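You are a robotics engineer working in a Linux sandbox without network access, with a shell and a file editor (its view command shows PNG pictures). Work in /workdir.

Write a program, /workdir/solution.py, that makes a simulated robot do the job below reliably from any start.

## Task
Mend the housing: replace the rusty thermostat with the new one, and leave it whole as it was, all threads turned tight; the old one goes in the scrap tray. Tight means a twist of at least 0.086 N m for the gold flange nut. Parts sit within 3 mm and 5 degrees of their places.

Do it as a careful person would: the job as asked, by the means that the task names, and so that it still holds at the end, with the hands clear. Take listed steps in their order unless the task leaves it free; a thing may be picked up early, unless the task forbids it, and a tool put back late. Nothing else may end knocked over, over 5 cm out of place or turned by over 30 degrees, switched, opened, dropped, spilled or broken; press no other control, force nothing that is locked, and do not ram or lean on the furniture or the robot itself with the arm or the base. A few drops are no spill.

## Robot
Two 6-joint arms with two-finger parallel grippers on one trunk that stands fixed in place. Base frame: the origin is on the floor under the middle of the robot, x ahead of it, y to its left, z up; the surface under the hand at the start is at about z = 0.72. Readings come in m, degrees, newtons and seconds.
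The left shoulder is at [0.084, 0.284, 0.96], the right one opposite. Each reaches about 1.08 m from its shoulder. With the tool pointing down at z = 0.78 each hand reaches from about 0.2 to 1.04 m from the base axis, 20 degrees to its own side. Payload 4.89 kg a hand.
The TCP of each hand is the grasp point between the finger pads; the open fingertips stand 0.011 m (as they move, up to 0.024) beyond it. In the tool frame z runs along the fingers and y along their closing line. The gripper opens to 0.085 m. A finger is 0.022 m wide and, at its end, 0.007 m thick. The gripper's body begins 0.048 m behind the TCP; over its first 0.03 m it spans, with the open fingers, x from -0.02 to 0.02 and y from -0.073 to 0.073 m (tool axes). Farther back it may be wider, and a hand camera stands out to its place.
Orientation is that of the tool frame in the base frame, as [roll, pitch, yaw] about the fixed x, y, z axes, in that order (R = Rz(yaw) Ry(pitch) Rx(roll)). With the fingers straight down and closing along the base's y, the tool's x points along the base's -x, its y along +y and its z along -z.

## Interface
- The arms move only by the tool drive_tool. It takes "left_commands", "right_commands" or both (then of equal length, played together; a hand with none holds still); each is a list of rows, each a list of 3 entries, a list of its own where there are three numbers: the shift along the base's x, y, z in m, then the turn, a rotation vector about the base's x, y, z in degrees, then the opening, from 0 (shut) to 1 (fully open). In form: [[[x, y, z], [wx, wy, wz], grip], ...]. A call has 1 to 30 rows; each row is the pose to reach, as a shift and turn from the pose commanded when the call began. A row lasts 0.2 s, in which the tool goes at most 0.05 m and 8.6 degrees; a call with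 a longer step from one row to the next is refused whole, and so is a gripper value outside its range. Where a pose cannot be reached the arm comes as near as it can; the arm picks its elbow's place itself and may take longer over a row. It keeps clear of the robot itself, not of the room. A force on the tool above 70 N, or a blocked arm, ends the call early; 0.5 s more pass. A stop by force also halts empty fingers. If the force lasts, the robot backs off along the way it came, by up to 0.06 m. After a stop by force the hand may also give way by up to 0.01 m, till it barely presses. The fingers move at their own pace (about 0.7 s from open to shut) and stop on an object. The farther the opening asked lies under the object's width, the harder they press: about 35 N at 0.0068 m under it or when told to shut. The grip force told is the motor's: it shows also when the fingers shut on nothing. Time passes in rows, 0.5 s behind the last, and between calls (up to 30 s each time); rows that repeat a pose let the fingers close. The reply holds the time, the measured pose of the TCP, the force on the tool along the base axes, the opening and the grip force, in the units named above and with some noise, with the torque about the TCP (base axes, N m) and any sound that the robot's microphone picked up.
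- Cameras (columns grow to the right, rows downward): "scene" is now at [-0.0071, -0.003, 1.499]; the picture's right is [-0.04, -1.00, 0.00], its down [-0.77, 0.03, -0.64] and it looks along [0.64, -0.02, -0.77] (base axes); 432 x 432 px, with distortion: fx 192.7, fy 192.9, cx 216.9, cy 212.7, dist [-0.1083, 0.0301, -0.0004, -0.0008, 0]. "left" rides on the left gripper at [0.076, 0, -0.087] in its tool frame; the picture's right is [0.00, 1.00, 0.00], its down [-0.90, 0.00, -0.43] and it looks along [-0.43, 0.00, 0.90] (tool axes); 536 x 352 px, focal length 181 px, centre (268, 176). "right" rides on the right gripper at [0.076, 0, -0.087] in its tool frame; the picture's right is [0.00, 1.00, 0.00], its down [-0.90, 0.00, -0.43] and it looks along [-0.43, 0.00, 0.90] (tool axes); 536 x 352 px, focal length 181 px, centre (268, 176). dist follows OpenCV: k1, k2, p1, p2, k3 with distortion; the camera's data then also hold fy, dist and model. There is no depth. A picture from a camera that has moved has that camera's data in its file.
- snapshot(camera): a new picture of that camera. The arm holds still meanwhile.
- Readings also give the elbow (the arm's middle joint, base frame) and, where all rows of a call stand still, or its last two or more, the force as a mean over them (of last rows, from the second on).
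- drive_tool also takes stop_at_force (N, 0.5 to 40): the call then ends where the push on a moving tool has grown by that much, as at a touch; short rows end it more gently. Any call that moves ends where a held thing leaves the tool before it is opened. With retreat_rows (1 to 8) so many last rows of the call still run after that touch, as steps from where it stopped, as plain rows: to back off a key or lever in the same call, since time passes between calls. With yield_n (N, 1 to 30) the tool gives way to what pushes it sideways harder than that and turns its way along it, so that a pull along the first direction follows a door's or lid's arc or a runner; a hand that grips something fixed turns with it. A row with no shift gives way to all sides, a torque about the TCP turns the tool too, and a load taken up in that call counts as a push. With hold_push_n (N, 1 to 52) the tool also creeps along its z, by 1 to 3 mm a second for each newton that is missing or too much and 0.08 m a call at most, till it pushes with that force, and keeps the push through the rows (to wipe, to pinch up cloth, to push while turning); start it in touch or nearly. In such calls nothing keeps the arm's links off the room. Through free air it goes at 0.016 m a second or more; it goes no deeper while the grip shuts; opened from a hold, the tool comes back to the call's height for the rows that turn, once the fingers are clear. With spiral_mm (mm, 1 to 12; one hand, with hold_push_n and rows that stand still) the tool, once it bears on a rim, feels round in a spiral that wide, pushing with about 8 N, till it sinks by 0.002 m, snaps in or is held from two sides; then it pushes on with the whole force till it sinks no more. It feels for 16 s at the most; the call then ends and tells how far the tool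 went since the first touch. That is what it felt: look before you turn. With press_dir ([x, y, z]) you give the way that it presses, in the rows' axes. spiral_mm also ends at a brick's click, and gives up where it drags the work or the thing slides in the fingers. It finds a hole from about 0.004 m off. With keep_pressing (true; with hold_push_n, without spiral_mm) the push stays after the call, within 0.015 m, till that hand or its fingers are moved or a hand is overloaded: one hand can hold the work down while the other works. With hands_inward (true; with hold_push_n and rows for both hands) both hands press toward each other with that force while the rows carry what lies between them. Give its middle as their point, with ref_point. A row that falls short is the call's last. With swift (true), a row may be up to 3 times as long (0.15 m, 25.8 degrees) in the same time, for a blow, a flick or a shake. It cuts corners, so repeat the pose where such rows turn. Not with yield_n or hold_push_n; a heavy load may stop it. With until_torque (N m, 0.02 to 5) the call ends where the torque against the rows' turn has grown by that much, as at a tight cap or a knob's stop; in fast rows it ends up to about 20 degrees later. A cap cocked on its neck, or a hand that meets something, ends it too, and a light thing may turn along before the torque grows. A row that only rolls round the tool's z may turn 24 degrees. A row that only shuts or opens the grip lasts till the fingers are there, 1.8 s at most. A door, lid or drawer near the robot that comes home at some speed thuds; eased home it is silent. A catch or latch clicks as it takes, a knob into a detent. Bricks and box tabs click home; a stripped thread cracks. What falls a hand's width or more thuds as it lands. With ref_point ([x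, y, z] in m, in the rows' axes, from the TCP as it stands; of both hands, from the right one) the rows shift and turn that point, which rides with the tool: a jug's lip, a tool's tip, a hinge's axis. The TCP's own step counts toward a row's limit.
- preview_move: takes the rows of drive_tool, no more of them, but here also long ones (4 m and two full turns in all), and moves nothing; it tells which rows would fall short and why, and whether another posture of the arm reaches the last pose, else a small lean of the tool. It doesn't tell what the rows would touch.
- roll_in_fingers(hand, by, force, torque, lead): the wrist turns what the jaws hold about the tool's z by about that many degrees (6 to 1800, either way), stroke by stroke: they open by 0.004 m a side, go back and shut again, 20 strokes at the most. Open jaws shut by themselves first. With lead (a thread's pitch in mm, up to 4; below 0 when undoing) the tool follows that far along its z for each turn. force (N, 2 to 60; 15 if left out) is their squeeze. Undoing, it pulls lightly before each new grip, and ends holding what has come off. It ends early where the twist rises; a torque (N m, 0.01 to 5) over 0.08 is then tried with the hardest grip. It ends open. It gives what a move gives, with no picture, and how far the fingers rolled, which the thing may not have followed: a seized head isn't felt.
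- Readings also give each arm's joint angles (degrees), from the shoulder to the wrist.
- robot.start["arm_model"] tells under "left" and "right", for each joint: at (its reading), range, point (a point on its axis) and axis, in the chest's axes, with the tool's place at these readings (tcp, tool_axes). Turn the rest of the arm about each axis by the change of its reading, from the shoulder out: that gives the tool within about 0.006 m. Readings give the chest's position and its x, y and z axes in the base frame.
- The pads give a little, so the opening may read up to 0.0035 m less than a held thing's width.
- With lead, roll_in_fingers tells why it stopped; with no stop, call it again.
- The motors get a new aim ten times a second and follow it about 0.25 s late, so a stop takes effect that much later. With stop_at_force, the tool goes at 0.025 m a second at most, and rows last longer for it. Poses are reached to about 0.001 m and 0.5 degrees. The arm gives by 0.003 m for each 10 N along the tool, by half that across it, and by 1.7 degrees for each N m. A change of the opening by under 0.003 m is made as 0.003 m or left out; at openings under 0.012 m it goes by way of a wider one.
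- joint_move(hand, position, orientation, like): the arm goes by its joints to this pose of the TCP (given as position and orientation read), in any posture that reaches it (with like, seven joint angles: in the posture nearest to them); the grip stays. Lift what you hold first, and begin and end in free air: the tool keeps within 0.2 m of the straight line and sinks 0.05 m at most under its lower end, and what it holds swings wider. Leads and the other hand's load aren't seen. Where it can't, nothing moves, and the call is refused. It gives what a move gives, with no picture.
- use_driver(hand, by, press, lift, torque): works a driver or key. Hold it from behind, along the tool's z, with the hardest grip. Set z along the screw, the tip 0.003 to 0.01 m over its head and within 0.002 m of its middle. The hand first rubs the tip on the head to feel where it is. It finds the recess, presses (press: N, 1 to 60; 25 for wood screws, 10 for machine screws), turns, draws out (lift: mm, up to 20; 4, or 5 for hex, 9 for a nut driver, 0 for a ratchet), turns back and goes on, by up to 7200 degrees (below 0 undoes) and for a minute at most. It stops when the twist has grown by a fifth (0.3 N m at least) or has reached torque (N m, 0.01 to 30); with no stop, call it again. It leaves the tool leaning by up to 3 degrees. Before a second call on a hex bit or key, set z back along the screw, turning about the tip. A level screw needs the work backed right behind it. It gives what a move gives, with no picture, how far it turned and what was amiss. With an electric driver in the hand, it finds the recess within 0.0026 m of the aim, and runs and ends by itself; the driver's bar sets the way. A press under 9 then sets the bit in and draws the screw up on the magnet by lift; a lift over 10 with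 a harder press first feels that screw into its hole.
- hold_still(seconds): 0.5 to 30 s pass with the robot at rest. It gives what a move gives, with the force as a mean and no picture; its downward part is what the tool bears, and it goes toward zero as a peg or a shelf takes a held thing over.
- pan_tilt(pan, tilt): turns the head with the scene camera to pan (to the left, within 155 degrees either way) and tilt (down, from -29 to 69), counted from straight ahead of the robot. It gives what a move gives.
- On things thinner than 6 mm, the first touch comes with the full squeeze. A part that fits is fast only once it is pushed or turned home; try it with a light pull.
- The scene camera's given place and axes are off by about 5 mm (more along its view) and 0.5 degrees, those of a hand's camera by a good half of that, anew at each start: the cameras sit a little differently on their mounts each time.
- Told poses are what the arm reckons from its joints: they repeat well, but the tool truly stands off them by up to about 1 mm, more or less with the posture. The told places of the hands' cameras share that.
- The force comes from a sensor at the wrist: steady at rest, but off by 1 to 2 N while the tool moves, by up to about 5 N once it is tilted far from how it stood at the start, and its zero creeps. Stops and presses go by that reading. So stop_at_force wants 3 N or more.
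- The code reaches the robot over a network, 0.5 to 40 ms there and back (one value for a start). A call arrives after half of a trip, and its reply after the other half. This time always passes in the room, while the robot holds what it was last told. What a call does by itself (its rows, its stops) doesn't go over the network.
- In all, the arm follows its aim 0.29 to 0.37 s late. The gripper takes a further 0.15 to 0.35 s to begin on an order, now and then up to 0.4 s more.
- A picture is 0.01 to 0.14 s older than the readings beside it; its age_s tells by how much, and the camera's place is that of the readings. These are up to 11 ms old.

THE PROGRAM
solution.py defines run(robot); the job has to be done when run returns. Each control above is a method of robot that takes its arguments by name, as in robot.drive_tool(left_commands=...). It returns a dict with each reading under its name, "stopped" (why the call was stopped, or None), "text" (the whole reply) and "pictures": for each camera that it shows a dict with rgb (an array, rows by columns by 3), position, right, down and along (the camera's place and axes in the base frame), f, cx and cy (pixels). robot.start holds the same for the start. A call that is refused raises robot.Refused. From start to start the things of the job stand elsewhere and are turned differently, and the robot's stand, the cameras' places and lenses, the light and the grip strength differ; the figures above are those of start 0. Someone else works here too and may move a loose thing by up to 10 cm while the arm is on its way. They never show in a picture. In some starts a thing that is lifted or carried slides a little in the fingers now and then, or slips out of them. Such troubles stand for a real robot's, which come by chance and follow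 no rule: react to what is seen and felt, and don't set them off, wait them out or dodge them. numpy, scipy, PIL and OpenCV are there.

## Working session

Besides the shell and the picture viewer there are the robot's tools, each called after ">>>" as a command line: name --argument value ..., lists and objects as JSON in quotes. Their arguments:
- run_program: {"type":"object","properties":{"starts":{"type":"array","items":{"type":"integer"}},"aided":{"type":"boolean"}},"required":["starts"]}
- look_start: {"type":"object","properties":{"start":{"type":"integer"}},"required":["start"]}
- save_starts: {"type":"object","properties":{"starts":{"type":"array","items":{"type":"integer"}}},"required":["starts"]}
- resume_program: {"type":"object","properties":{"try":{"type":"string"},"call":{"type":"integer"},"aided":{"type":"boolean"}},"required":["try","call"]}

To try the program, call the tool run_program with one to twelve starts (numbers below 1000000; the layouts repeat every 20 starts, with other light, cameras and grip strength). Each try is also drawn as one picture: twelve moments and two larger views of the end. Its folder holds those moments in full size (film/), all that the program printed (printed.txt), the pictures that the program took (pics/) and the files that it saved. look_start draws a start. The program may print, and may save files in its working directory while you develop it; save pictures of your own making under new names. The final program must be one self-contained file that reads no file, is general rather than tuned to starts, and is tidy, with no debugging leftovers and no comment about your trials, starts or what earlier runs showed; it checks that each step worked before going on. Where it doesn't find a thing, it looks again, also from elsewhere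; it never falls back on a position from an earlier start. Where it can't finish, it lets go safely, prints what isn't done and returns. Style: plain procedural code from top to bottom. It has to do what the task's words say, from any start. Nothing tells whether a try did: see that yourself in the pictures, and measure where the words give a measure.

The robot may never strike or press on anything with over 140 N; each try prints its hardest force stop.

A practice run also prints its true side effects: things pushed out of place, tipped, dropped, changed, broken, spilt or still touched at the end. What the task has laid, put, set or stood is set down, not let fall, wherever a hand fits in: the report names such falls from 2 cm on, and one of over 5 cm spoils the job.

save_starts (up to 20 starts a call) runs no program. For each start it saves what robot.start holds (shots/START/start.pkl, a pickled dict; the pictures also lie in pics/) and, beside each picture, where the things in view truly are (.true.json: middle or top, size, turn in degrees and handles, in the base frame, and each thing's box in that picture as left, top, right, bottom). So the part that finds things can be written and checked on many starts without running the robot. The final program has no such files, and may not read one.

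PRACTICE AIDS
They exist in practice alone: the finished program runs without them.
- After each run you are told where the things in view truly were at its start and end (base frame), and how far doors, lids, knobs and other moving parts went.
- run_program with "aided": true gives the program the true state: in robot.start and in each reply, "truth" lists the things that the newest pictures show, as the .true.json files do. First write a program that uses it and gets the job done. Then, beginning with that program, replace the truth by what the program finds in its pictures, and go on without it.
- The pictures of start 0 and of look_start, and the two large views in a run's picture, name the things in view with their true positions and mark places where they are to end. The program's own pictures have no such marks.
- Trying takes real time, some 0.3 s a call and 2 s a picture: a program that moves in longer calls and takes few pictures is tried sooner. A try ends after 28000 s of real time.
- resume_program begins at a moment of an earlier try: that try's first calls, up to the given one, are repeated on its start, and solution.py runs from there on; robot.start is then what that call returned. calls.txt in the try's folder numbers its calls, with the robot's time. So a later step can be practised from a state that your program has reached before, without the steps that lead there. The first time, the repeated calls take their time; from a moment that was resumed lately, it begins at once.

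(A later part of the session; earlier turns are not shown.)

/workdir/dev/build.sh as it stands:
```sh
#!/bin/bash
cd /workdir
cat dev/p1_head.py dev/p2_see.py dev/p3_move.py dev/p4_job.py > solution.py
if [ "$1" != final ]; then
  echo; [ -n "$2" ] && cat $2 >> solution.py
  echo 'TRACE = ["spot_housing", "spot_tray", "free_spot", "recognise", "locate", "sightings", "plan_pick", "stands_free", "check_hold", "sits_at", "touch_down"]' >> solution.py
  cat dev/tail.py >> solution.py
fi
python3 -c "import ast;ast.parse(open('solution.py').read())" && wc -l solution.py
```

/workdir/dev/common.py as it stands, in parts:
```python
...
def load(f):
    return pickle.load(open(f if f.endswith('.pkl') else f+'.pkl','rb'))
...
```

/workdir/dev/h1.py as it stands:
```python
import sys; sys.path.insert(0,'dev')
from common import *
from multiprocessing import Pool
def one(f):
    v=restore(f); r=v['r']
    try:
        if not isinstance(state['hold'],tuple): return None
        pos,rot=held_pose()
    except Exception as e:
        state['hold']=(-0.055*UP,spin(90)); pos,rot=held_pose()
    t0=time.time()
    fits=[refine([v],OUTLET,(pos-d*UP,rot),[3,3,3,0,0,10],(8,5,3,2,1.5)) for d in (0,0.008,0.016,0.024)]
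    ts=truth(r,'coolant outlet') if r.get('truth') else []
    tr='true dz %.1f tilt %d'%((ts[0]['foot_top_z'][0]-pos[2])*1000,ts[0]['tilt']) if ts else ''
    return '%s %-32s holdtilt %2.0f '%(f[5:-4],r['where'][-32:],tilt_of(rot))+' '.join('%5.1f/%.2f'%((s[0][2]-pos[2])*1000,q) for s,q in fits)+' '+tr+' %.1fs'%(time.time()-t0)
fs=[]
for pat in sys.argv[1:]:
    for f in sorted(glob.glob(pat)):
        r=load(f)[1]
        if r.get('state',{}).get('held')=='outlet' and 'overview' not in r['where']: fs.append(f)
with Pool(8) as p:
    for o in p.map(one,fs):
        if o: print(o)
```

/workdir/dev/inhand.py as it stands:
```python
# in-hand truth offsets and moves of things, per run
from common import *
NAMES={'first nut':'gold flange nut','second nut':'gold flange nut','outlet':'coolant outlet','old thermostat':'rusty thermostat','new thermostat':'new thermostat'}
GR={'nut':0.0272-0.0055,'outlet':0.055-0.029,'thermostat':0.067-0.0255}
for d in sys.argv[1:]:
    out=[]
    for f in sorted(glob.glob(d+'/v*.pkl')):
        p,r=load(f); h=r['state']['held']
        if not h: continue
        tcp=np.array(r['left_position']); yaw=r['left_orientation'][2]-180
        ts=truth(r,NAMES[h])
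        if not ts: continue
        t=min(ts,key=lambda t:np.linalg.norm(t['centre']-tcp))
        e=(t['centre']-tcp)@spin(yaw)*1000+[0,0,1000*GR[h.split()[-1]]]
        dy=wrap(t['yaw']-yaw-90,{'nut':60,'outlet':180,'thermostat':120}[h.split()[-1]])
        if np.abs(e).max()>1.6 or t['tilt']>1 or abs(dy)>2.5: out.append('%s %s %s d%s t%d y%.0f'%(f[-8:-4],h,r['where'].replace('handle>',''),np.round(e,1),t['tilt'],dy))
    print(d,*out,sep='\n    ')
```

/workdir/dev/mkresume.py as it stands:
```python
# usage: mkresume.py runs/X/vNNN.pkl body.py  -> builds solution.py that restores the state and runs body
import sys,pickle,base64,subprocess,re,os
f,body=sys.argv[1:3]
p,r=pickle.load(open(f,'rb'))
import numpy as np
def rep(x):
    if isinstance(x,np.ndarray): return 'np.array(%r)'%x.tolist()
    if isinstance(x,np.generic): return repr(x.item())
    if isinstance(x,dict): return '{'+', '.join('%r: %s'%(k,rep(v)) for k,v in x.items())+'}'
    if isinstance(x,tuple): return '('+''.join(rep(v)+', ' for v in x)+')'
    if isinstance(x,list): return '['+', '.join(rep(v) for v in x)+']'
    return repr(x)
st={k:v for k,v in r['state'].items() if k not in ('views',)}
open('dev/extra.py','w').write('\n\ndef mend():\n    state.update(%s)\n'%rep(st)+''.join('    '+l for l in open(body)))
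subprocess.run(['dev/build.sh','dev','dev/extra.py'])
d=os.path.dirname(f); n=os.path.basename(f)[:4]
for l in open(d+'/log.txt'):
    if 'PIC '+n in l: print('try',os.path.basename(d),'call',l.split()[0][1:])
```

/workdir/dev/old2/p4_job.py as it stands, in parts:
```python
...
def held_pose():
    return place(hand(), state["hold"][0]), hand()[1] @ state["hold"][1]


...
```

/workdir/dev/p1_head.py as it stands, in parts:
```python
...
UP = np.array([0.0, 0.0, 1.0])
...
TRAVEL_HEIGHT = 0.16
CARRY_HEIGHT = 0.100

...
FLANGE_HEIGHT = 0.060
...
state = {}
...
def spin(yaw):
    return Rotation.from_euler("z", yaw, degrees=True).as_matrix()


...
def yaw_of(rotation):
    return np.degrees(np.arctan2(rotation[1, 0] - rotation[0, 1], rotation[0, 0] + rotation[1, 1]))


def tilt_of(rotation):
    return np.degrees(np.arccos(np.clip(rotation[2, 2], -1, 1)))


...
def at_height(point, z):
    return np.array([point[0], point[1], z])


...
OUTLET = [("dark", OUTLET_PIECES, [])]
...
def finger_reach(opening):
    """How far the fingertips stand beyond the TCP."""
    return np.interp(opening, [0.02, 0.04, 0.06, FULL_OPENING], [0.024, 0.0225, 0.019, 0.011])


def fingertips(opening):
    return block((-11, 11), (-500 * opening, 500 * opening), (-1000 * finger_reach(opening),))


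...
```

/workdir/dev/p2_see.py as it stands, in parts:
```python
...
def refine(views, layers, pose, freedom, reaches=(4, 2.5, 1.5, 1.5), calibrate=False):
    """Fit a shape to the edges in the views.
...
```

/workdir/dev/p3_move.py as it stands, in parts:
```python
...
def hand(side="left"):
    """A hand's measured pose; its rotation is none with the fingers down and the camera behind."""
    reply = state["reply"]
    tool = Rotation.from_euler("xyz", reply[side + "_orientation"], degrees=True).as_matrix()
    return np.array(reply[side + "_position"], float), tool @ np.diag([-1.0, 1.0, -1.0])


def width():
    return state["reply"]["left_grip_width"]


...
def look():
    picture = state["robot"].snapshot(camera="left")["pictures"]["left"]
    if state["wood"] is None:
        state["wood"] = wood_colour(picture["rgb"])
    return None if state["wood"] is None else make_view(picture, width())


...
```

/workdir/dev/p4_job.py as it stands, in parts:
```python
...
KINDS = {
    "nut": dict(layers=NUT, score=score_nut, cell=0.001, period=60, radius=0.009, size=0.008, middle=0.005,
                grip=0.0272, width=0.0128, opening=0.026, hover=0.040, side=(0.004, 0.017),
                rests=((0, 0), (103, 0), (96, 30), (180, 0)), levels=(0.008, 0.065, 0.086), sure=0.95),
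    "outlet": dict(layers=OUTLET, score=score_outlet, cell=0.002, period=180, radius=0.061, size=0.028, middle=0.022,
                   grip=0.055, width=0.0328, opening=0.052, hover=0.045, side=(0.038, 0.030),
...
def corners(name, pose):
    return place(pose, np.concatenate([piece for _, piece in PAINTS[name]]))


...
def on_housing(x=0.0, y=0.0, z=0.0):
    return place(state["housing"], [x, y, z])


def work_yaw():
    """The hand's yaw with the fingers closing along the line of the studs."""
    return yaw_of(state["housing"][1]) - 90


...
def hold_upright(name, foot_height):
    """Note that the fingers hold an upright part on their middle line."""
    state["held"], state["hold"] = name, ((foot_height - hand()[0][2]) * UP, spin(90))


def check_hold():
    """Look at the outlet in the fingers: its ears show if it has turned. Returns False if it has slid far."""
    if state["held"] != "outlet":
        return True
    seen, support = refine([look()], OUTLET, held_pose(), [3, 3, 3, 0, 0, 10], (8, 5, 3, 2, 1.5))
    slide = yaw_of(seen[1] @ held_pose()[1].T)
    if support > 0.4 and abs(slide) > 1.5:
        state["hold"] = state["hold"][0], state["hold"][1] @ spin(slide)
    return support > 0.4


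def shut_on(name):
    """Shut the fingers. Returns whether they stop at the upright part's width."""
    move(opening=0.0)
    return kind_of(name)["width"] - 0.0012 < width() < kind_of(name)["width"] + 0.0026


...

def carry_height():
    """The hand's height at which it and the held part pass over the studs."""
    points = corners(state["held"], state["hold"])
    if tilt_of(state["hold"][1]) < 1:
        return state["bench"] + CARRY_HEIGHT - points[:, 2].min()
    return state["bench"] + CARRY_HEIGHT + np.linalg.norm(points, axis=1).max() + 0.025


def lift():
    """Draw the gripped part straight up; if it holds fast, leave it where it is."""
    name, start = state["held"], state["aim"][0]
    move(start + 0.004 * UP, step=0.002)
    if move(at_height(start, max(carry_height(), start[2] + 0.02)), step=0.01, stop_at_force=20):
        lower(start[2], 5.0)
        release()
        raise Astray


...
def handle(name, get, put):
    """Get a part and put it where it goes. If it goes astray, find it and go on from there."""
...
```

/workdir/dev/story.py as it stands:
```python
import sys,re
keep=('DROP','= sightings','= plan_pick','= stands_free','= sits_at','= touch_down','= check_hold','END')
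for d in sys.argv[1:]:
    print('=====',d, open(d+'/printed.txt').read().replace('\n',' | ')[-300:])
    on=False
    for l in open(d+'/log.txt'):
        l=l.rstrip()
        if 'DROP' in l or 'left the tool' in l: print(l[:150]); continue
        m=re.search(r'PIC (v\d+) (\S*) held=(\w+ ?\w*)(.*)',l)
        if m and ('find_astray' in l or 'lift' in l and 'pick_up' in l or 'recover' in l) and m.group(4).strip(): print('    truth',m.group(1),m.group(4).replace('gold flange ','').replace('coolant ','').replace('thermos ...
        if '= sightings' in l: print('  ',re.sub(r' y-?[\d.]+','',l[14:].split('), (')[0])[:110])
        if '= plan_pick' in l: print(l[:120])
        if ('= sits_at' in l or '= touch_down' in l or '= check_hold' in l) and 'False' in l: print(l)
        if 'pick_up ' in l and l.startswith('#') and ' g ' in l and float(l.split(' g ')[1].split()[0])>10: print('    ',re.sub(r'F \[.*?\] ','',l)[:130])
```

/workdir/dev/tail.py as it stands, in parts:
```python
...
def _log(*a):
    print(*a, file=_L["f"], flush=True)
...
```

```bash
cd /workdir && python3 - <<'E'
s=open('dev/p4_job.py').read()
a=s.index('def check_hold():'); b=s.index('def shut_on(name):')
s=s[:a]+'''def check_hold():
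    """Look at the outlet in the fingers and note how it has turned or slid. Returns False if it has slid far."""
    if state["held"] != "outlet":
        return True
    view, (position, rotation) = look(), held_pose()
    for drop in (0, 0.01, 0.02):
        seen, support = refine([view], OUTLET, (position - drop * UP, rotation), [3, 3, 3, 0, 0, 10], (8, 5, 3, 2, 1.5))
        if support > 0.45:
            turned, slid = yaw_of(seen[1] @ rotation.T), seen[0][2] - position[2]
            state["hold"] = (state["hold"][0] + (slid if abs(slid) > 0.003 else 0) * UP @ hand()[1],
                             state["hold"][1] @ spin(turned if abs(turned) > 1.5 else 0))
            return hand()[0][2] - seen[0][2] < KINDS["outlet"]["grip"] + 0.008
    return False


'''+s[b:]
a=s.index('def carry_height():'); b=s.index('def lift():')
s=s[:a]+'''def carry_height():
    """The hand's height at which the held part passes over the studs, even if it slides down to the fingertips."""
    points = corners(state["held"], state["hold"])
    if tilt_of(state["hold"][1]) < 1:
        return state["bench"] + CARRY_HEIGHT + np.ptp(points[:, 2]) + finger_reach(width())
    return state["bench"] + CARRY_HEIGHT + np.linalg.norm(points, axis=1).max() + 0.033


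'''+s[b:]
open('dev/p4_job.py','w').write(s)
s=open('dev/p1_head.py').read()
s=s.replace("CARRY_HEIGHT = 0.100","CARRY_HEIGHT = 0.092")
open('dev/p1_head.py','w').write(s)
E
dev/build.sh dev; awk 'length>120' dev/p[1-4]_*.py; grep -n "CARRY_HEIGHT\|carry_height" dev/p[1-4]_*.py
```

```text
1459 solution.py
dev/p1_head.py:20:CARRY_HEIGHT = 0.092
dev/p4_job.py:344:def carry_height():
dev/p4_job.py:348:        return state["bench"] + CARRY_HEIGHT + np.ptp(points[:, 2]) + finger_reach(width())
dev/p4_job.py:349:    return state["bench"] + CARRY_HEIGHT + np.linalg.norm(points, axis=1).max() + 0.033
dev/p4_job.py:356:    if move(at_height(start, max(carry_height(), start[2] + 0.02)), step=0.01, stop_at_force=20):
dev/p4_job.py:415:    travel(at_height(position, carry_height()), rotation, carry_height(), via=via)
dev/p4_job.py:545:            move(at_height(position, carry_height()), step=0.01)
```

>>> run_program --starts '[201,22]' --aided true

```text
start 201: the program ran to its end; ended at 578 s after 256 calls; force stops 0; side effects: none; picture: runs/027_start201/film.png
truly, at the start (base frame, m): new thermostat middle [0.663, -0.011, 0.745], turned 124.0 degrees; coolant outlet middle [0.774, 0.112, 0.809], turned -135.0 degrees; gold flange nut middle [0.81, 0.148, 0.799], turned -135.0 degrees; gold flange nut middle [0.739, 0.077, 0.799], turned -135.0 degrees; scrap tray top [0.544, -0.075, 0.724], turned 150.0 degrees; scrap tray middle [0.544, -0.075, 0.735], turned 150.0 degrees; piston middle [0.798, 0.305, 0.733], turned 135.0 degrees; leaflet middle [0.862, -0.156, 0.853], turned -134.0 degrees
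truly, at the end (base frame, m): coolant outlet middle [0.775, 0.113, 0.809], turned -135.0 degrees; gold flange nut middle [0.81, 0.148, 0.799], turned -30.0 degrees; gold flange nut middle [0.739, 0.077, 0.799], turned -31.0 degrees; rusty thermostat middle [0.543, -0.077, 0.749], turned -135.0 degrees; scrap tray top [0.544, -0.075, 0.724], turned 150.0 degrees; dust boot middle [0.876, 0.221, 0.728], turned 135.0 degrees; piston middle [0.798, 0.305, 0.733], turned 135.0 degrees; outer pad middle [0.938, 0.269, 0.728], turned -43.0 degrees; grease tub middle [0.99, 0.173, 0.732], turned -135.0 degrees; inner pad middle [0.85, 0.358, 0.728], turned -45.0 degrees; leaflet middle [0.862, -0.156, 0.853], turned -134.0 degrees; green box inner wall middle [0.978, 0.345, 0.721], turned to -0.0 degrees (shut 90.0, open 0.0); green box wall top middle [0.997, 0.364, 0.721], turned to -0.0 degrees (shut 90.0, open 0.0); green box front wall middle [1.016, 0.383, 0.721], turned to -0.0 degrees (shut 90.0, open 0.0); green box right front ear middle [1.104, 0.293, 0.721], turned to -0.0 degrees (shut 90.0, open 0.0); scrap tray middle [0.544, -0.075, 0.735], turned 150.0 degrees
truly, parts that move: green box inner wall turns from 90 (shut) to 0 (open) degrees: -0 at the start, -0 to -0 on the way, -0 at the end; green box wall top turns from 90 (shut) to 0 (open) degrees: -0 at the start, -0 to -0 on the way, -0 at the end; green box left front ear turns from 90 (shut) to 0 (open) degrees: -0 at the start, -0 to -0 on the way, -0 at the end; green box front wall turns from 90 (shut) to 0 (open) degrees: -0 at the start, -0 to -0 on the way, -0 at the end; green box right front ear turns from 90 (shut) to 0 (open) degrees: -0 at the start, -0 to -0 on the way, -0 at the end
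The housing is mended.
t 577.6 calls 256 pics 34

start 22: the program ran to its end; ended at 719 s after 300 calls; force stops 0; side effects: none; picture: runs/027_start22/film.png
truly, at the start (base frame, m): new thermostat middle [0.786, 0.145, 0.745], turned 85.0 degrees; coolant outlet middle [0.668, 0.148, 0.809], turned -135.0 degrees; gold flange nut middle [0.704, 0.183, 0.799], turned -135.0 degrees; gold flange nut middle [0.633, 0.112, 0.799], turned -135.0 degrees; scrap tray top [0.512, 0.044, 0.724], turned -139.0 degrees; piston middle [0.692, 0.341, 0.733], turned 135.0 degrees; inner pad middle [0.744, 0.393, 0.728], turned -45.0 degrees; leaflet middle [0.748, -0.113, 0.853], turned -134.0 degrees; dust boot middle [0.77, 0.257, 0.728], turned 135.0 degrees; scrap tray middle [0.512, 0.044, 0.735], turned -139.0 degrees; outer pad middle [0.832, 0.305, 0.728], turned -43.0 degrees; green box left front ear middle [0.82, 0.506, 0.721], turned to -0.0 degrees (shut 90.0, open 0.0); green box inner wall middle [0.872, 0.38, 0.721], turned to -0.0 degrees (shut 90.0, open 0.0); green box wall top middle [0.891, 0.399, 0.721], turned to -0.0 degrees (shut 90.0, open 0.0)
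truly, at the end (base frame, m): coolant outlet middle [0.669, 0.147, 0.809], turned -135.0 degrees; gold flange nut middle [0.704, 0.183, 0.799], turned -31.0 degrees; gold flange nut middle [0.633, 0.112, 0.799], turned -35.0 degrees; rusty thermostat middle [0.512, 0.043, 0.749], turned -143.0 degrees; scrap tray top [0.512, 0.044, 0.724], turned -139.0 degrees; dust boot middle [0.77, 0.257, 0.728], turned 135.0 degrees; piston middle [0.692, 0.341, 0.733], turned 135.0 degrees; outer pad middle [0.832, 0.305, 0.728], turned -43.0 degrees; grease tub middle [0.884, 0.208, 0.732], turned -135.0 degrees; inner pad middle [0.744, 0.393, 0.728], turned -45.0 degrees; leaflet middle [0.748, -0.113, 0.853], turned -134.0 degrees; scrap tray middle [0.512, 0.044, 0.735], turned -139.0 degrees; green box inner wall middle [0.872, 0.38, 0.721], turned to -0.0 degrees (shut 90.0, open 0.0); green box wall top middle [0.891, 0.399, 0.721], turned to -0.0 degrees (shut 90.0, open 0.0); green box front wall middle [0.91, 0.418, 0.721], turned to -0.0 degrees (shut 90.0, open 0.0); green box right front ear middle [0.998, 0.328, 0.721], turned to -0.0 degrees (shut 90.0, open 0.0)
truly, parts that move: green box left front ear turns from 90 (shut) to 0 (open) degrees: -0 at the start, -0 to -0 on the way, -0 at the end; green box inner wall turns from 90 (shut) to 0 (open) degrees: -0 at the start, -0 to -0 on the way, -0 at the end; green box wall top turns from 90 (shut) to 0 (open) degrees: -0 at the start, -0 to -0 on the way, -0 at the end; green box front wall turns from 90 (shut) to 0 (open) degrees: -0 at the start, -0 to -0 on the way, -0 at the end; green box right front ear turns from 90 (shut) to 0 (open) degrees: -0 at the start, -0 to -0 on the way, -0 at the end
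Looking for the new thermostat again.
The housing is mended.
t 719.1 calls 300 pics 52
```

```bash
cd /workdir && python3 dev/inhand.py runs/027_start201 runs/027_start22 | grep -v "old thermostat"; for d in runs/027_start201 runs/027_start22; do echo == $d; grep -n "held=outlet\|check_hold \|left the tool\|w 0.032.*STOP" $d/log.txt | cut -c1-200; done; python3 dev/h1.py 'runs/027_start*/v*.pkl' | cut -c1-170; python3 dev/story.py runs/027_start22 | cut -c1-220
```

```text
runs/027_start201
    v025 outlet fit>seat>check_hold>look d[ 0.1 -0.4 -0.8] t0 y5
runs/027_start22
    v025 new thermostat recover>pick_up>lift>look d[ 0.4 -1.   1.9] t0 y40
== runs/027_start201
54:   = check_hold  True
92:   = check_hold  True
107:#93 PIC v009 handle>lift_out>lift>look held=outlet coolant outlet [0.774, 0.113, 0.867] y-135 t0 z0.838; rusty thermostat [0.774, 0.112, 0.773] y-135 t0 z0.748
110:#95 PIC v010 handle>lay_down>check_hold>look held=outlet coolant outlet [0.658, 0.193, 0.867] y-135 t0 z0.837
111:   = check_hold  True
113:#97 t242.3 handle>lay_down>touch_down>lower [0.6585, 0.1927, 0.7753] y-45.2  F [0.3, -0.6, 0.3] Tz -0.01 w 0.0328 g 39.2 STOP stopped in row 2 (left hand): force; the commanded pose now lies on th
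154:   = check_hold  True
181:#150 PIC v024 handle>fit>seat>check_hold>look held=outlet coolant outlet [0.774, 0.113, 0.866] y-135 t0 z0.837
182:   = check_hold  True
184:#152 t329.1 handle>fit>seat>touch>lower [0.7742, 0.1126, 0.8623] y-45.2  F [0.4, -0.7, 0.7] Tz 0.0 w 0.0328 g 38.4 STOP stopped in row 10 (left hand): force; the commanded pose now lies on the row
186:#154 PIC v025 handle>fit>seat>check_hold>look held=outlet coolant outlet [0.774, 0.112, 0.839] y-130 t0 z0.810
187:   = check_hold  True
189:#156 t333.7 handle>fit>seat>touch>lower [0.7752, 0.113, 0.8362] y-50.4  F [0.0, 0.2, 1.4] Tz -0.01 w 0.0328 g 38.6 STOP stopped in row 9 (left hand): force; the commanded pose now lies on the row'
214:   = check_hold  True
271:   = check_hold  True
== runs/027_start22
53:   = check_hold  True
91:   = check_hold  True
106:#93 PIC v009 handle>lift_out>lift>look held=outlet coolant outlet [0.668, 0.148, 0.867] y-135 t0 z0.838
109:#95 PIC v010 handle>lay_down>check_hold>look held=outlet coolant outlet [0.548, 0.224, 0.867] y-135 t0 z0.838
110:   = check_hold  True
112:#97 t237.2 handle>lay_down>touch_down>lower [0.5492, 0.2244, 0.7752] y-44.6  F [0.0, -0.8, 0.4] Tz 0.0 w 0.0326 g 37.7 STOP stopped in row 2 (left hand): force; the commanded pose now lies on the 
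167:   = check_hold  True
211:   = check_hold  True
249:#204 PIC v045 handle>fit>seat>check_hold>look held=outlet coolant outlet [0.668, 0.147, 0.867] y-134 t0 z0.838
250:   = check_hold  True
252:#206 t479.4 handle>fit>seat>touch>lower [0.6692, 0.1482, 0.8353] y-44.5  F [0.4, -0.1, 0.7] Tz 0.01 w 0.0326 g 38.8 STOP stopped in row 16 (left hand): force; the commanded pose now lies on the ro
277:   = check_hold  True
327:   = check_hold  True
027_start201/v009 handle>lift_out>lift>look        holdtilt  0  -0.6/0.75  -0.8/0.76 -12.3/0.23 -23.6/0.14 true dz 0.1 tilt 0 1.0s
027_start201/v010 handle>lay_down>check_hold>look  holdtilt  0  -0.4/0.88  -0.6/0.91  -0.9/0.88 -18.7/0.33 true dz -0.6 tilt 0 1.0s
027_start201/v024 handle>fit>seat>check_hold>look  holdtilt  0  -0.7/0.78  -0.9/0.77  -1.7/0.66 -24.4/0.16 true dz -0.6 tilt 0 0.9s
027_start201/v025 handle>fit>seat>check_hold>look  holdtilt  0  -1.3/0.72  -1.6/0.74  -2.6/0.64 -20.1/0.32 true dz -0.5 tilt 0 1.0s
027_start22/v009 handle>lift_out>lift>look        holdtilt  0   0.2/0.81   0.0/0.81  -0.6/0.81 -25.4/0.16 true dz 0.4 tilt 0 0.9s
027_start22/v010 handle>lay_down>check_hold>look  holdtilt  0  -0.0/0.92  -0.4/0.90  -0.6/0.88 -16.8/0.39 true dz 0.4 tilt 0 1.0s
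027_start22/v045 handle>fit>seat>check_hold>look  holdtilt  0  -0.0/0.77  -0.1/0.78  -0.3/0.78 -23.1/0.13 true dz 0.5 tilt 0 0.9s
===== runs/027_start22 Looking for the new thermostat again. | The housing is mended. | t 719.1 calls 300 pics 52 | 
    new thermostat ((1.481, [0.7871 0.1461 0.7178] t0.0 az0
    new thermostat ((1.463, [0.7867 0.1461 0.7186] t0.0 az0
   = plan_pick new thermostat [0.7867 0.1461 0.7856] y-45.0 t0.0 az0
     #138 t335.8 handle>recover>pick_up [0.7865, 0.1461, 0.7856] y-45.2  Tz 0.02 w 0.0136 g 39.1
    truth v025  new ts [0.786, 0.145, 0.847] y85 t0 z0.821
    truth v026  ts [0.433, 0.107, 0.745] y85 t0 z0.720
    new thermostat ((1.711, [0.4332 0.108  0.719 ] t0.0 az0
    new thermostat ((1.608, [0.4326 0.1076 0.719 ] t0.3 az-1
```

```bash
cd /workdir && python3 - <<'E'
import pickle
p,r=pickle.load(open('runs/012_start22/v013.pkl','rb'))
for k,v in r['state'].items(): print(k, str(v)[:150].replace('\n',''))
E
cat > /tmp/body.py <<'E'
state.update({"felt at": {}, "felt wrong": set(), "bad spots": [], "steps done": 2})
state["hold"] = (-0.055 * UP, spin(90))
state["aim"] = hand() + (0.0,)
p0, _ = pickle.load(open("/dev/null", "rb")) if False else (None, None)
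state["overview"] = OVERVIEW()
handle("outlet", lambda name: None, lay_down)
_log("LAID", state["places"]["outlet"])
handle("outlet", fetch, fit)
E
grep -n "v013\|v01[0-2]" runs/012_start22/log.txt | cut -c1-150; sed -n 115,135p runs/023_start201/calls.txt
```

```text
wood [115.22222   86.44444   56.444443]
mount [-0.96260489  1.3521344  -1.6296964  -0.1156586  -0.32120454  0.08368546]
bench 0.7202
held outlet
places {'new thermostat': (array([0.78679726, 0.14466341, 0.7202    ]), array([[1., 0., 0.],       [0., 1., 0.],       [0., 0., 1.]])), 'first nut': (array
studs {-1: array([0.63355, 0.1132 , 0.7202 ]), 1: array([0.7040625, 0.1839875, 0.7202   ])}
bad spots []
aim (array([0.66880625, 0.14859375, 0.8732    ]), array([[ 7.08481620e-01,  7.05729264e-01,  5.98699295e-49],       [-7.05729264e-01,  7.08481620e-01, -1
housing (array([0.66880625, 0.14859375, 0.7202    ]), array([[ 0.70572926, -0.70848162,  0.        ],       [ 0.70848162,  0.70572926,  0.        ],       [
hold (array([-0.    , -0.    , -0.0553]), array([[ 2.22044605e-16, -1.00000000e+00,  0.00000000e+00],       [ 1.00000000e+00,  2.22044605e-16,  0.00000000
87:#79 PIC v010 handle>lay_down>check_hold>look held=second nut gold flange nut [0.737, 0.304, 0.746] y-15 t0 z0.740
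91:#83 PIC v011 handle>lay_down>put_down>look held=None gold flange nut [0.737, 0.304, 0.725] y-15 t0 z0.720
93:#85 PIC v012 overview>look_from>look held=None 
100:#92 PIC v013 handle>lift_out>look held=outlet coolant outlet [0.668, 0.148, 0.824] y-135 t1 z0.794
115 275.1 s drive_tool
116 275.1 s snapshot
117 277.0 s drive_tool
118 278.5 s drive_tool
119 279.9 s drive_tool
120 282.0 s drive_tool
121 283.5 s drive_tool
122 287.9 s drive_tool
123 288.8 s drive_tool
124 293.5 s drive_tool
125 295.2 s drive_tool
126 296.3 s drive_tool
127 297.3 s drive_tool
128 297.4 s snapshot
129 299.2 s drive_tool
130 299.3 s snapshot
131 302.9 s drive_tool
132 305.6 s drive_tool
133 305.6 s snapshot
134 307.1 s drive_tool
135 307.1 s snapshot
```

```bash
cd /workdir && sed -n 135,150p runs/023_start201/calls.txt; sed -n 168,182p runs/027_start201/log.txt | cut -c1-150; sed -n 100,106p runs/012_start22/log.txt | cut -c1-150
cat > /tmp/body.py <<'E'
state.update({"felt at": {}, "felt wrong": set(), "bad spots": [], "steps done": 2})
state["studs"] = {"first nut": state["studs"][-1], "second nut": state["studs"][1]}
state["seats"] = {"outlet": (on_housing(z=FLANGE_HEIGHT), state["housing"][1])}
state["tray"] = np.array([0.512, 0.044, 0.7202]), spin(-139)
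state["aim"] = state["aim"][:2] + (0.0,)
globals()["free_spot"] = lambda name: np.array([0.5492, 0.2244, 0.7202])
handle("outlet", lambda name: None, lay_down)
_log("LAID", state["places"]["outlet"])
handle("outlet", fetch, fit)
E
python3 dev/mkresume.py runs/012_start22/v013.pkl /tmp/body.py; python3 -c "
import pickle
print({k:v[0] for k,v in pickle.load(open('runs/012_start22/v013.pkl','rb'))[1]['state']['places'].items()})"
```

```text
135 307.1 s snapshot
136 309.9 s drive_tool
137 311.3 s drive_tool
138 312.8 s drive_tool
139 315.1 s drive_tool
140 316.3 s drive_tool
141 319.8 s drive_tool
142 319.8 s snapshot
143 322.3 s drive_tool
144 325.2 s drive_tool
145 325.2 s snapshot
146 328.1 s drive_tool
147 328.1 s snapshot
148 330.9 s drive_tool
149 330.9 s snapshot
150 333.7 s drive_tool
#141 PIC v022 handle>fetch>locate>look held=None 
#142 t312.1 handle>fetch>locate [0.6581, 0.1923, 0.8202] y-45.1  F [-0.1, 0.4, 0.5] Tz 0.0 w 0.0515 g 0.1  
#143 PIC v023 handle>fetch>locate>look held=None 
   = recognise outlet [0.6586 0.1926 0.7201] y44.9 t0.0 az0
   = recognise outlet [0.6586 0.1925 0.7201] y45.1 t0.0 az0
   = recognise outlet [0.6586 0.1925 0.7201] y45.0 t0.0 az0
   = locate outlet [0.6586 0.1925 0.7201] y45.0 t0.0 az0
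#144 t314.8 handle>fetch>take [0.6591, 0.1922, 0.7913] y44.9  F [-0.4, 0.3, 1.2] Tz 0.0 w 0.0515 g 0.1  
#145 t316.3 handle>fetch>take>lower [0.6588, 0.1923, 0.7752] y44.9  F [0.3, -0.2, 0.6] Tz 0.01 w 0.0515 g 0.1  
#146 t318.4 handle>fetch>take>shut_on [0.6588, 0.1923, 0.7752] y44.9  F [0.4, 0.0, 0.7] Tz 0.01 w 0.0328 g 39.0  
#147 t320.5 handle>fetch [0.6589, 0.1924, 0.7753] y-45.2  F [0.1, -0.5, 0.0] Tz -0.01 w 0.0421 g 0.0  
#148 t322.0 handle>fetch>shut_on [0.6589, 0.1924, 0.7754] y-45.2  F [-0.2, -0.8, -0.3] Tz 0.0 w 0.0328 g 39.1  
#149 t325.5 handle>fit>seat>carry>travel [0.7743, 0.1127, 0.8929] y-45.2  F [0.0, 0.7, -0.7] Tz 0.0 w 0.0328 g 38.9  
#150 PIC v024 handle>fit>seat>check_hold>look held=outlet coolant outlet [0.774, 0.113, 0.866] y-135 t0 z0.837
   = check_hold  True
#92 PIC v013 handle>lift_out>look held=outlet coolant outlet [0.668, 0.148, 0.824] y-135 t1 z0.794
   = free_spot outlet [0.5728 0.2486 0.7202]
#93 t210.8 handle>lay_down>carry>travel [0.5747, 0.2485, 0.8057] y-44.8 F [-1.3, 1.3, 24.3] Tz 0.03 w 0.0326 g 38.6  
#94 t211.6 handle>lay_down>carry>travel>settle [0.5742, 0.2483, 0.798] y-44.9 F [-0.5, 0.1, 29.4] Tz -0.02 w 0.0326 g 38.8  
#95 t212.5 handle>lay_down>carry>travel>settle [0.5733, 0.2486, 0.795] y-44.8 F [0.3, 1.3, 29.0] Tz 0.01 w 0.0326 g 37.7  
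#96 PIC v014 handle>lay_down>check_hold>look held=outlet coolant outlet [0.587, 0.233, 0.764] y-134 t38 z0.719
#97 t213.5 handle>lay_down>put_down>lower [0.5736, 0.2486, 0.7931] y-44.9 F [0.1, 0.4, -1.0] Tz 0.0 w 0.0326 g 36.9 STOP stopped in row 2 (left hand):

1472 solution.py
try 012_start22 call 92
{'new thermostat': array([0.78679726, 0.14466341, 0.7202    ]), 'first nut': array([0.54903345, 0.13256631, 0.7202    ]), 'second nut': array([0.7373669 , 0.30486737, 0.7202    ])}
```

>>> resume_program --try "012_start22" --call 92 --aided true

```text
start 22: the program ran to its end; ended at 253 s after 30 calls; force stops 0; side effects: none; picture: runs/028_start22/film.png
truly, at the start (base frame, m): new thermostat middle [0.786, 0.145, 0.745], turned 85.0 degrees; coolant outlet middle [0.668, 0.148, 0.809], turned -135.0 degrees; gold flange nut middle [0.704, 0.183, 0.799], turned -135.0 degrees; gold flange nut middle [0.633, 0.112, 0.799], turned -135.0 degrees; scrap tray top [0.512, 0.044, 0.724], turned -139.0 degrees; piston middle [0.692, 0.341, 0.733], turned 135.0 degrees; inner pad middle [0.744, 0.393, 0.728], turned -45.0 degrees; leaflet middle [0.748, -0.113, 0.853], turned -134.0 degrees; dust boot middle [0.77, 0.257, 0.728], turned 135.0 degrees; scrap tray middle [0.512, 0.044, 0.735], turned -139.0 degrees; outer pad middle [0.832, 0.305, 0.728], turned -43.0 degrees; green box left front ear middle [0.82, 0.506, 0.721], turned to -0.0 degrees (shut 90.0, open 0.0); green box inner wall middle [0.872, 0.38, 0.721], turned to -0.0 degrees (shut 90.0, open 0.0); green box wall top middle [0.891, 0.399, 0.721], turned to -0.0 degrees (shut 90.0, open 0.0)
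truly, at the end (base frame, m): new thermostat middle [0.786, 0.145, 0.745], turned 85.0 degrees; coolant outlet middle [0.669, 0.148, 0.809], turned -135.0 degrees; gold flange nut middle [0.737, 0.304, 0.725], turned -15.0 degrees; gold flange nut middle [0.548, 0.132, 0.725], turned -15.0 degrees; scrap tray top [0.505, 0.033, 0.724], turned -136.0 degrees; dust boot middle [0.77, 0.257, 0.728], turned 135.0 degrees; leaflet middle [0.748, -0.113, 0.853], turned -134.0 degrees; piston middle [0.692, 0.341, 0.733], turned 135.0 degrees; scrap tray middle [0.505, 0.033, 0.735], turned -136.0 degrees; grease tub middle [0.884, 0.208, 0.732], turned -135.0 degrees; outer pad middle [0.832, 0.305, 0.728], turned -43.0 degrees; inner pad middle [0.744, 0.393, 0.728], turned -45.0 degrees; green box inner wall middle [0.872, 0.38, 0.721], turned to -0.0 degrees (shut 90.0, open 0.0); green box wall top middle [0.891, 0.399, 0.721], turned to -0.0 degrees (shut 90.0, open 0.0)
truly, parts that move: green box left front ear turns from 90 (shut) to 0 (open) degrees: -0 at the start, -0 to -0 on the way, -0 at the end; green box inner wall turns from 90 (shut) to 0 (open) degrees: -0 at the start, -0 to -0 on the way, -0 at the end; green box wall top turns from 90 (shut) to 0 (open) degrees: -0 at the start, -0 to -0 on the way, -0 at the end; green box front wall turns from 90 (shut) to 0 (open) degrees: -0 at the start, -0 to -0 on the way, -0 at the end; green box right front ear turns from 90 (shut) to 0 (open) degrees: -0 at the start, -0 to -0 on the way, -0 at the end
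The housing is mended.
t 253.1 calls 30 pics 8
```

```bash
cd /workdir && cut -c1-210 runs/028_start22/log.txt | head -20
cat > /tmp/body.py <<'E'
state["aim"] = at_height(state["places"]["outlet"][0], state["bench"] + 0.055), spin(work_yaw()), 0.0
hold_upright("outlet", state["bench"])
globals()["free_spot"] = lambda name: np.array([0.6586, 0.1925, state["bench"]])
handle("outlet", lambda name: None, fit)
E
python3 dev/mkresume.py runs/027_start201/v023.pkl /tmp/body.py
```

```text
#1 t210.4 handle>lay_down>carry>travel [0.5498, 0.2248, 0.8933] y-44.8  F [0.4, -0.4, -1.2] Tz -0.01 w 0.0326 g 37.9  
#2 PIC v001 handle>lay_down>check_hold>look held=outlet new thermostat [0.786, 0.145, 0.745] y85 t0 z0.720; coolant outlet [0.549, 0.225, 0.844] y-135 t0 z0.815; gold flange nut [0.737, 0.304, 0.725] y-15 t0 z0
   = check_hold  False
#3 t216.5 handle>lay_down>touch_down>lower [0.5497, 0.2249, 0.7979] y-44.8  F [0.3, -0.6, 0.3] Tz -0.01 w 0.0326 g 37.8 STOP stopped in row 26 (left hand): force; the commanded pose now lies on the row's line, 
   = touch_down  True
#4 t217.7 handle>lay_down>release>release>let_go [0.5497, 0.2249, 0.7979] y-44.8  F [0.4, -0.4, -0.3] Tz 0.0 w 0.049 g 0.1  
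#5 t218.9 handle>lay_down>release>release [0.5487, 0.2251, 0.8427] y-44.8  F [0.2, -0.1, -1.1] Tz 0.01 w 0.049 g 0.1  
#6 PIC v002 handle>lay_down>release>look held=None coolant outlet [0.549, 0.224, 0.749] y-135 t0 z0.720
LAID (array([0.5494, 0.2249, 0.7202]), array([[ 0.7046, -0.7096,  0.    ],
       [ 0.7096,  0.7046,  0.    ],
       [ 0.    ,  0.    ,  1.    ]]))
   = stands_free outlet True
#7 t220.8 handle>fetch>locate>travel [0.55, 0.2246, 0.8804] y25.4  F [-0.3, -0.9, -0.5] Tz 0.01 w 0.052 g 0.1  
#8 t223.5 handle>fetch>locate>travel>lower [0.5491, 0.2247, 0.8406] y25.3  F [0.2, -0.1, -0.1] Tz 0.04 w 0.052 g 0.0  
#9 PIC v003 handle>fetch>locate>look held=None 
#10 t224.9 handle>fetch>locate [0.5491, 0.2248, 0.8206] y-44.9  F [0.3, -0.3, 0.4] Tz -0.01 w 0.052 g 0.0  
#11 PIC v004 handle>fetch>locate>look held=None 
   = recognise outlet [0.5489 0.2253 0.7202] y44.6 t0.0 az0
   = recognise outlet [0.5495 0.2254 0.7202] y44.8 t0.0 az0
   = recognise outlet [0.5493 0.2253 0.7202] y44.7 t0.0 az0

1467 solution.py
try 027_start201 call 143
```

>>> resume_program --try "023_start201" --call 140 --aided true

```text
start 201: the program ran to its end; ended at 409 s after 44 calls; force stops 0; side effects: none; picture: runs/029_start201/film.png
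truly, at the start (base frame, m): new thermostat middle [0.663, -0.011, 0.745], turned 124.0 degrees; coolant outlet middle [0.774, 0.112, 0.809], turned -135.0 degrees; gold flange nut middle [0.81, 0.148, 0.799], turned -135.0 degrees; gold flange nut middle [0.739, 0.077, 0.799], turned -135.0 degrees; scrap tray top [0.544, -0.075, 0.724], turned 150.0 degrees; scrap tray middle [0.544, -0.075, 0.735], turned 150.0 degrees; piston middle [0.798, 0.305, 0.733], turned 135.0 degrees; leaflet middle [0.862, -0.156, 0.853], turned -134.0 degrees
truly, at the end (base frame, m): coolant outlet middle [0.774, 0.113, 0.809], turned -135.0 degrees; gold flange nut middle [0.574, 0.053, 0.725], turned -15.0 degrees; gold flange nut middle [0.63, 0.088, 0.725], turned -15.0 degrees; rusty thermostat middle [0.543, -0.076, 0.749], turned -135.0 degrees; scrap tray top [0.544, -0.075, 0.724], turned 150.0 degrees; dust boot middle [0.876, 0.221, 0.728], turned 135.0 degrees; piston middle [0.798, 0.305, 0.733], turned 135.0 degrees; leaflet middle [0.862, -0.156, 0.853], turned -134.0 degrees; grease tub middle [0.99, 0.173, 0.732], turned -135.0 degrees; outer pad middle [0.938, 0.269, 0.728], turned -43.0 degrees; inner pad middle [0.85, 0.358, 0.728], turned -45.0 degrees; scrap tray middle [0.544, -0.075, 0.735], turned 150.0 degrees; green box inner wall middle [0.978, 0.345, 0.721], turned to -0.0 degrees (shut 90.0, open 0.0); green box wall top middle [0.997, 0.364, 0.721], turned to -0.0 degrees (shut 90.0, open 0.0)
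truly, parts that move: green box inner wall turns from 90 (shut) to 0 (open) degrees: -0 at the start, -0 to -0 on the way, -0 at the end; green box wall top turns from 90 (shut) to 0 (open) degrees: -0 at the start, -0 to -0 on the way, -0 at the end; green box left front ear turns from 90 (shut) to 0 (open) degrees: -0 at the start, -0 to -0 on the way, -0 at the end; green box front wall turns from 90 (shut) to 0 (open) degrees: -0 at the start, -0 to -0 on the way, -0 at the end; green box right front ear turns from 90 (shut) to 0 (open) degrees: -0 at the start, -0 to -0 on the way, -0 at the end
Looking for the outlet again.
The housing is mended.
t 409.0 calls 44 pics 15
```

```bash
cd /workdir && sed 's/gold flange nut.*//; s/new thermostat \[[^;]*; //' runs/029_start201/log.txt | cut -c1-200 | head -16; python3 dev/inhand.py runs/029_start201
```

```text
#1 t319.8 handle>fit>seat>carry>travel [0.7743, 0.1124, 0.8933] y-44.9  F [-0.5, 0.0, -1.3] Tz -0.01 w 0.0328 g 39.3  
#2 PIC v001 handle>fit>seat>check_hold>look held=outlet coolant outlet [0.774, 0.112, 0.844] y-135 t1 z0.814; 
   = check_hold  False
#3 t322.2 handle>fit>seat>lay_down>carry>travel [0.6878, 0.1728, 0.8931] y-44.9  F [1.0, -0.1, 0.3] Tz -0.01 w 0.0 g 30.9 STOP stopped in row 8 (left hand): the held thing left the tool; the commanded
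#4 t325.1 handle>recover>find_astray>look_round>travel [0.688, 0.1727, 0.8805] y-159.9  F [-0.2, 0.5, 0.5] Tz -0.01 w 0.04 g 0.1  
#5 PIC v002 handle>recover>find_astray>look_round>look held=None coolant outlet [0.684, 0.18, 0.749] y-84 t0 z0.720
#6 t328.4 handle>recover>find_astray>look_round>travel [0.6879, 0.1728, 0.8804] y-70.0  F [0.0, -1.0, 0.9] Tz 0.01 w 0.04 g 0.0  
#7 PIC v003 handle>recover>find_astray>look_round>look held=None 
#8 t331.2 handle>recover>find_astray>look_round>travel [0.6879, 0.1728, 0.8805] y20.0  F [0.6, 0.0, 0.5] Tz 0.0 w 0.04 g 0.0  
#9 PIC v004 handle>recover>find_astray>look_round>look held=None 
#10 t334.1 handle>recover>find_astray>look_round>travel [0.6881, 0.1728, 0.8806] y110.0  F [-0.1, -0.3, 0.3] Tz -0.01 w 0.04 g 0.1  
#11 PIC v005 handle>recover>find_astray>look_round>look held=None 
   = sightings outlet ((1.385, [0.6843 0.1805 0.7168] y96.2 t0.7 az-137), (1.380, [0.6831 0.179  0.7168] y-83.6 t0.0 az0), (1.345, [0.6828 0.1808 0.7154] y-86.8 t2.2 az-86))
#12 t349.0 handle>recover>find_astray>look_round>travel [0.6844, 0.1798, 0.8797] y-159.9  F [0.5, -1.0, -0.8] Tz -0.01 w 0.04 g 0.1  
#13 t352.9 handle>recover>find_astray>look_round>travel>lower [0.6838, 0.1799, 0.8201] y-159.8  F [0.7, -1.0, 0.6] Tz 0.0 w 0.04 g 0.1  
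#14 PIC v006 handle>recover>find_astray>look_round>look held=None 
runs/029_start201
    v001 outlet fit>seat>check_hold>look d[  0.1  -0.5 -23.3] t1 y-0
```

```bash
cd /workdir && python3 - <<'E'
s=open('dev/p4_job.py').read()
s=s.replace('''    """Look at the outlet in the fingers and note how it has turned or slid. Returns False if it has slid far."""''','''    """Look at the outlet in the fingers and note how it has turned or slid. Returns whether it hangs straight."""''')
s=s.replace('''            return hand()[0][2] - seen[0][2] < KINDS["outlet"]["grip"] + 0.008
''','''            return True
''')
open('dev/p4_job.py','w').write(s)
E
python3 dev/mkresume.py runs/027_start201/v023.pkl /tmp/body.py
```

```text
1467 solution.py
try 027_start201 call 143
```

>>> resume_program --try "023_start201" --call 140 --aided true

```text
start 201: the program ran to its end; ended at 335 s after 14 calls; force stops 0; side effects: none; picture: runs/030_start201/film.png
truly, at the start (base frame, m): new thermostat middle [0.663, -0.011, 0.745], turned 124.0 degrees; coolant outlet middle [0.774, 0.112, 0.809], turned -135.0 degrees; gold flange nut middle [0.81, 0.148, 0.799], turned -135.0 degrees; gold flange nut middle [0.739, 0.077, 0.799], turned -135.0 degrees; scrap tray top [0.544, -0.075, 0.724], turned 150.0 degrees; scrap tray middle [0.544, -0.075, 0.735], turned 150.0 degrees; piston middle [0.798, 0.305, 0.733], turned 135.0 degrees; leaflet middle [0.862, -0.156, 0.853], turned -134.0 degrees
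truly, at the end (base frame, m): coolant outlet middle [0.774, 0.112, 0.809], turned -135.0 degrees; gold flange nut middle [0.574, 0.053, 0.725], turned -15.0 degrees; gold flange nut middle [0.63, 0.088, 0.725], turned -15.0 degrees; rusty thermostat middle [0.543, -0.076, 0.749], turned -135.0 degrees; scrap tray top [0.544, -0.075, 0.724], turned 150.0 degrees; dust boot middle [0.876, 0.221, 0.728], turned 135.0 degrees; piston middle [0.798, 0.305, 0.733], turned 135.0 degrees; leaflet middle [0.862, -0.156, 0.853], turned -134.0 degrees; grease tub middle [0.99, 0.173, 0.732], turned -135.0 degrees; outer pad middle [0.938, 0.269, 0.728], turned -43.0 degrees; inner pad middle [0.85, 0.358, 0.728], turned -45.0 degrees; scrap tray middle [0.544, -0.075, 0.735], turned 150.0 degrees; green box inner wall middle [0.978, 0.345, 0.721], turned to -0.0 degrees (shut 90.0, open 0.0); green box wall top middle [0.997, 0.364, 0.721], turned to -0.0 degrees (shut 90.0, open 0.0)
truly, parts that move: green box inner wall turns from 90 (shut) to 0 (open) degrees: -0 at the start, -0 to -0 on the way, -0 at the end; green box wall top turns from 90 (shut) to 0 (open) degrees: -0 at the start, -0 to -0 on the way, -0 at the end; green box left front ear turns from 90 (shut) to 0 (open) degrees: -0 at the start, -0 to -0 on the way, -0 at the end; green box front wall turns from 90 (shut) to 0 (open) degrees: -0 at the start, -0 to -0 on the way, -0 at the end
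The housing is mended.
t 334.8 calls 14 pics 4
```

```bash
cd /workdir && sed 's/gold flange nut.*//; s/new thermostat \[[^;]*; //' runs/030_start201/log.txt | cut -c1-200 | head -20; python3 dev/inhand.py runs/030_start201
```

```text
#1 t319.8 handle>fit>seat>carry>travel [0.7744, 0.1125, 0.8933] y-44.9  F [-0.4, -0.1, -1.4] Tz -0.01 w 0.0328 g 39.3  
#2 PIC v001 handle>fit>seat>check_hold>look held=outlet coolant outlet [0.775, 0.112, 0.867] y-135 t0 z0.838; 
   = check_hold  True
#3 t320.9 handle>fit>seat>touch [0.7742, 0.1125, 0.8933] y-44.9  F [-0.9, -0.4, -1.2] Tz -0.01 w 0.0328 g 38.7  
#4 t324.9 handle>fit>seat>touch>lower [0.7744, 0.1123, 0.8357] y-44.9  F [0.9, 0.0, 0.7] Tz 0.01 w 0.0328 g 38.3 STOP stopped in row 16 (left hand): force; the commanded pose now lies on the row's lin
#5 t326.1 handle>fit>release>release>let_go [0.7744, 0.1123, 0.8357] y-44.9  F [0.3, 0.2, 0.6] Tz 0.0 w 0.0489 g 0.0  
#6 t327.4 handle>fit>release>release [0.7744, 0.1122, 0.8809] y-44.9  F [-0.2, 0.0, -0.2] Tz -0.02 w 0.0489 g 0.1  
#7 PIC v002 handle>fit>release>look held=None coolant outlet [0.774, 0.112, 0.809] y-135 t0 z0.780
#8 t329.1 handle>fit>sits_at>look_from>travel [0.7745, 0.1123, 0.8795] y5.3  F [0.5, -0.2, -0.5] Tz 0.0 w 0.0489 g 0.0  
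#9 PIC v003 handle>fit>sits_at>look_from>look held=None 
#10 t331.1 handle>fit>sits_at>look_from>travel [0.7746, 0.1123, 0.8795] y-95.1  F [0.5, 0.1, -0.2] Tz -0.01 w 0.0489 g 0.0  
#11 PIC v004 handle>fit>sits_at>look_from>look held=None 
   = sits_at outlet True
#12 t332.4 stand_clear [0.7747, 0.112, 0.8805] y-95.0  F [0.5, 0.0, 0.0] Tz -0.02 w 0.0588 g 0.1  
#13 t333.7 stand_clear [0.7748, 0.1121, 0.9309] y-95.0  F [0.5, 0.1, -0.1] Tz -0.01 w 0.0588 g 0.0  
#14 t334.8 stand_clear [0.7752, 0.1122, 1.0104] y-95.0  F [0.3, 0.3, -0.5] Tz -0.03 w 0.0588 g 0.1  
END {'mount': array([ 2.2964,  3.7226, -0.7509, -0.1977,  0.1043, -0.0462]), 'bench': 0.7201, 'studs': {'first nut': array([0.7388, 0.0772, 0.7201]), 'second nut': array([0.8097, 0.1479, 0.7201])}}
runs/030_start201
```

```bash
cd /workdir && sed -n 139,143p runs/029_start201/calls.txt; cat > /tmp/body.py <<'E'
state["aim"] = on_housing(z=0.173), spin(work_yaw()), 0.0
state["held"], state["hold"] = "outlet", (-0.055 * UP, spin(90))
globals()["free_spot"] = lambda name: np.array([0.6586, 0.1925, state["bench"]])
handle("outlet", lambda name: None, fit)
E
python3 dev/mkresume.py runs/027_start201/v023.pkl /tmp/body.py
```

```text
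139 315.1 s drive_tool
140 316.3 s drive_tool
141 319.8 s drive_tool
142 319.9 s snapshot
143 322.2 s drive_tool

1467 solution.py
try 027_start201 call 143
```

>>> resume_program --try "029_start201" --call 141 --aided true

```text
start 201: the program ran to its end; ended at 335 s after 14 calls; force stops 0; side effects: none; picture: runs/031_start201/film.png
truly, at the start (base frame, m): new thermostat middle [0.663, -0.011, 0.745], turned 124.0 degrees; coolant outlet middle [0.774, 0.112, 0.809], turned -135.0 degrees; gold flange nut middle [0.81, 0.148, 0.799], turned -135.0 degrees; gold flange nut middle [0.739, 0.077, 0.799], turned -135.0 degrees; scrap tray top [0.544, -0.075, 0.724], turned 150.0 degrees; scrap tray middle [0.544, -0.075, 0.735], turned 150.0 degrees; piston middle [0.798, 0.305, 0.733], turned 135.0 degrees; leaflet middle [0.862, -0.156, 0.853], turned -134.0 degrees
truly, at the end (base frame, m): coolant outlet middle [0.775, 0.113, 0.809], turned -135.0 degrees; gold flange nut middle [0.574, 0.053, 0.725], turned -15.0 degrees; gold flange nut middle [0.63, 0.088, 0.725], turned -15.0 degrees; rusty thermostat middle [0.543, -0.076, 0.749], turned -135.0 degrees; scrap tray top [0.544, -0.075, 0.724], turned 150.0 degrees; dust boot middle [0.876, 0.221, 0.728], turned 135.0 degrees; piston middle [0.798, 0.305, 0.733], turned 135.0 degrees; leaflet middle [0.862, -0.156, 0.853], turned -134.0 degrees; grease tub middle [0.99, 0.173, 0.732], turned -135.0 degrees; outer pad middle [0.938, 0.269, 0.728], turned -43.0 degrees; inner pad middle [0.85, 0.358, 0.728], turned -45.0 degrees; scrap tray middle [0.544, -0.075, 0.735], turned 150.0 degrees; green box inner wall middle [0.978, 0.345, 0.721], turned to -0.0 degrees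 (shut 90.0, open 0.0); green box wall top middle [0.997, 0.364, 0.721], turned to -0.0 degrees (shut 90.0, open 0.0)
truly, parts that move: green box inner wall turns from 90 (shut) to 0 (open) degrees: -0 at the start, -0 to -0 on the way, -0 at the end; green box wall top turns from 90 (shut) to 0 (open) degrees: -0 at the start, -0 to -0 on the way, -0 at the end; green box front wall turns from 90 (shut) to 0 (open) degrees: -0 at the start, -0 to -0 on the way, -0 at the end
The housing is mended.
t 334.9 calls 14 pics 4
```

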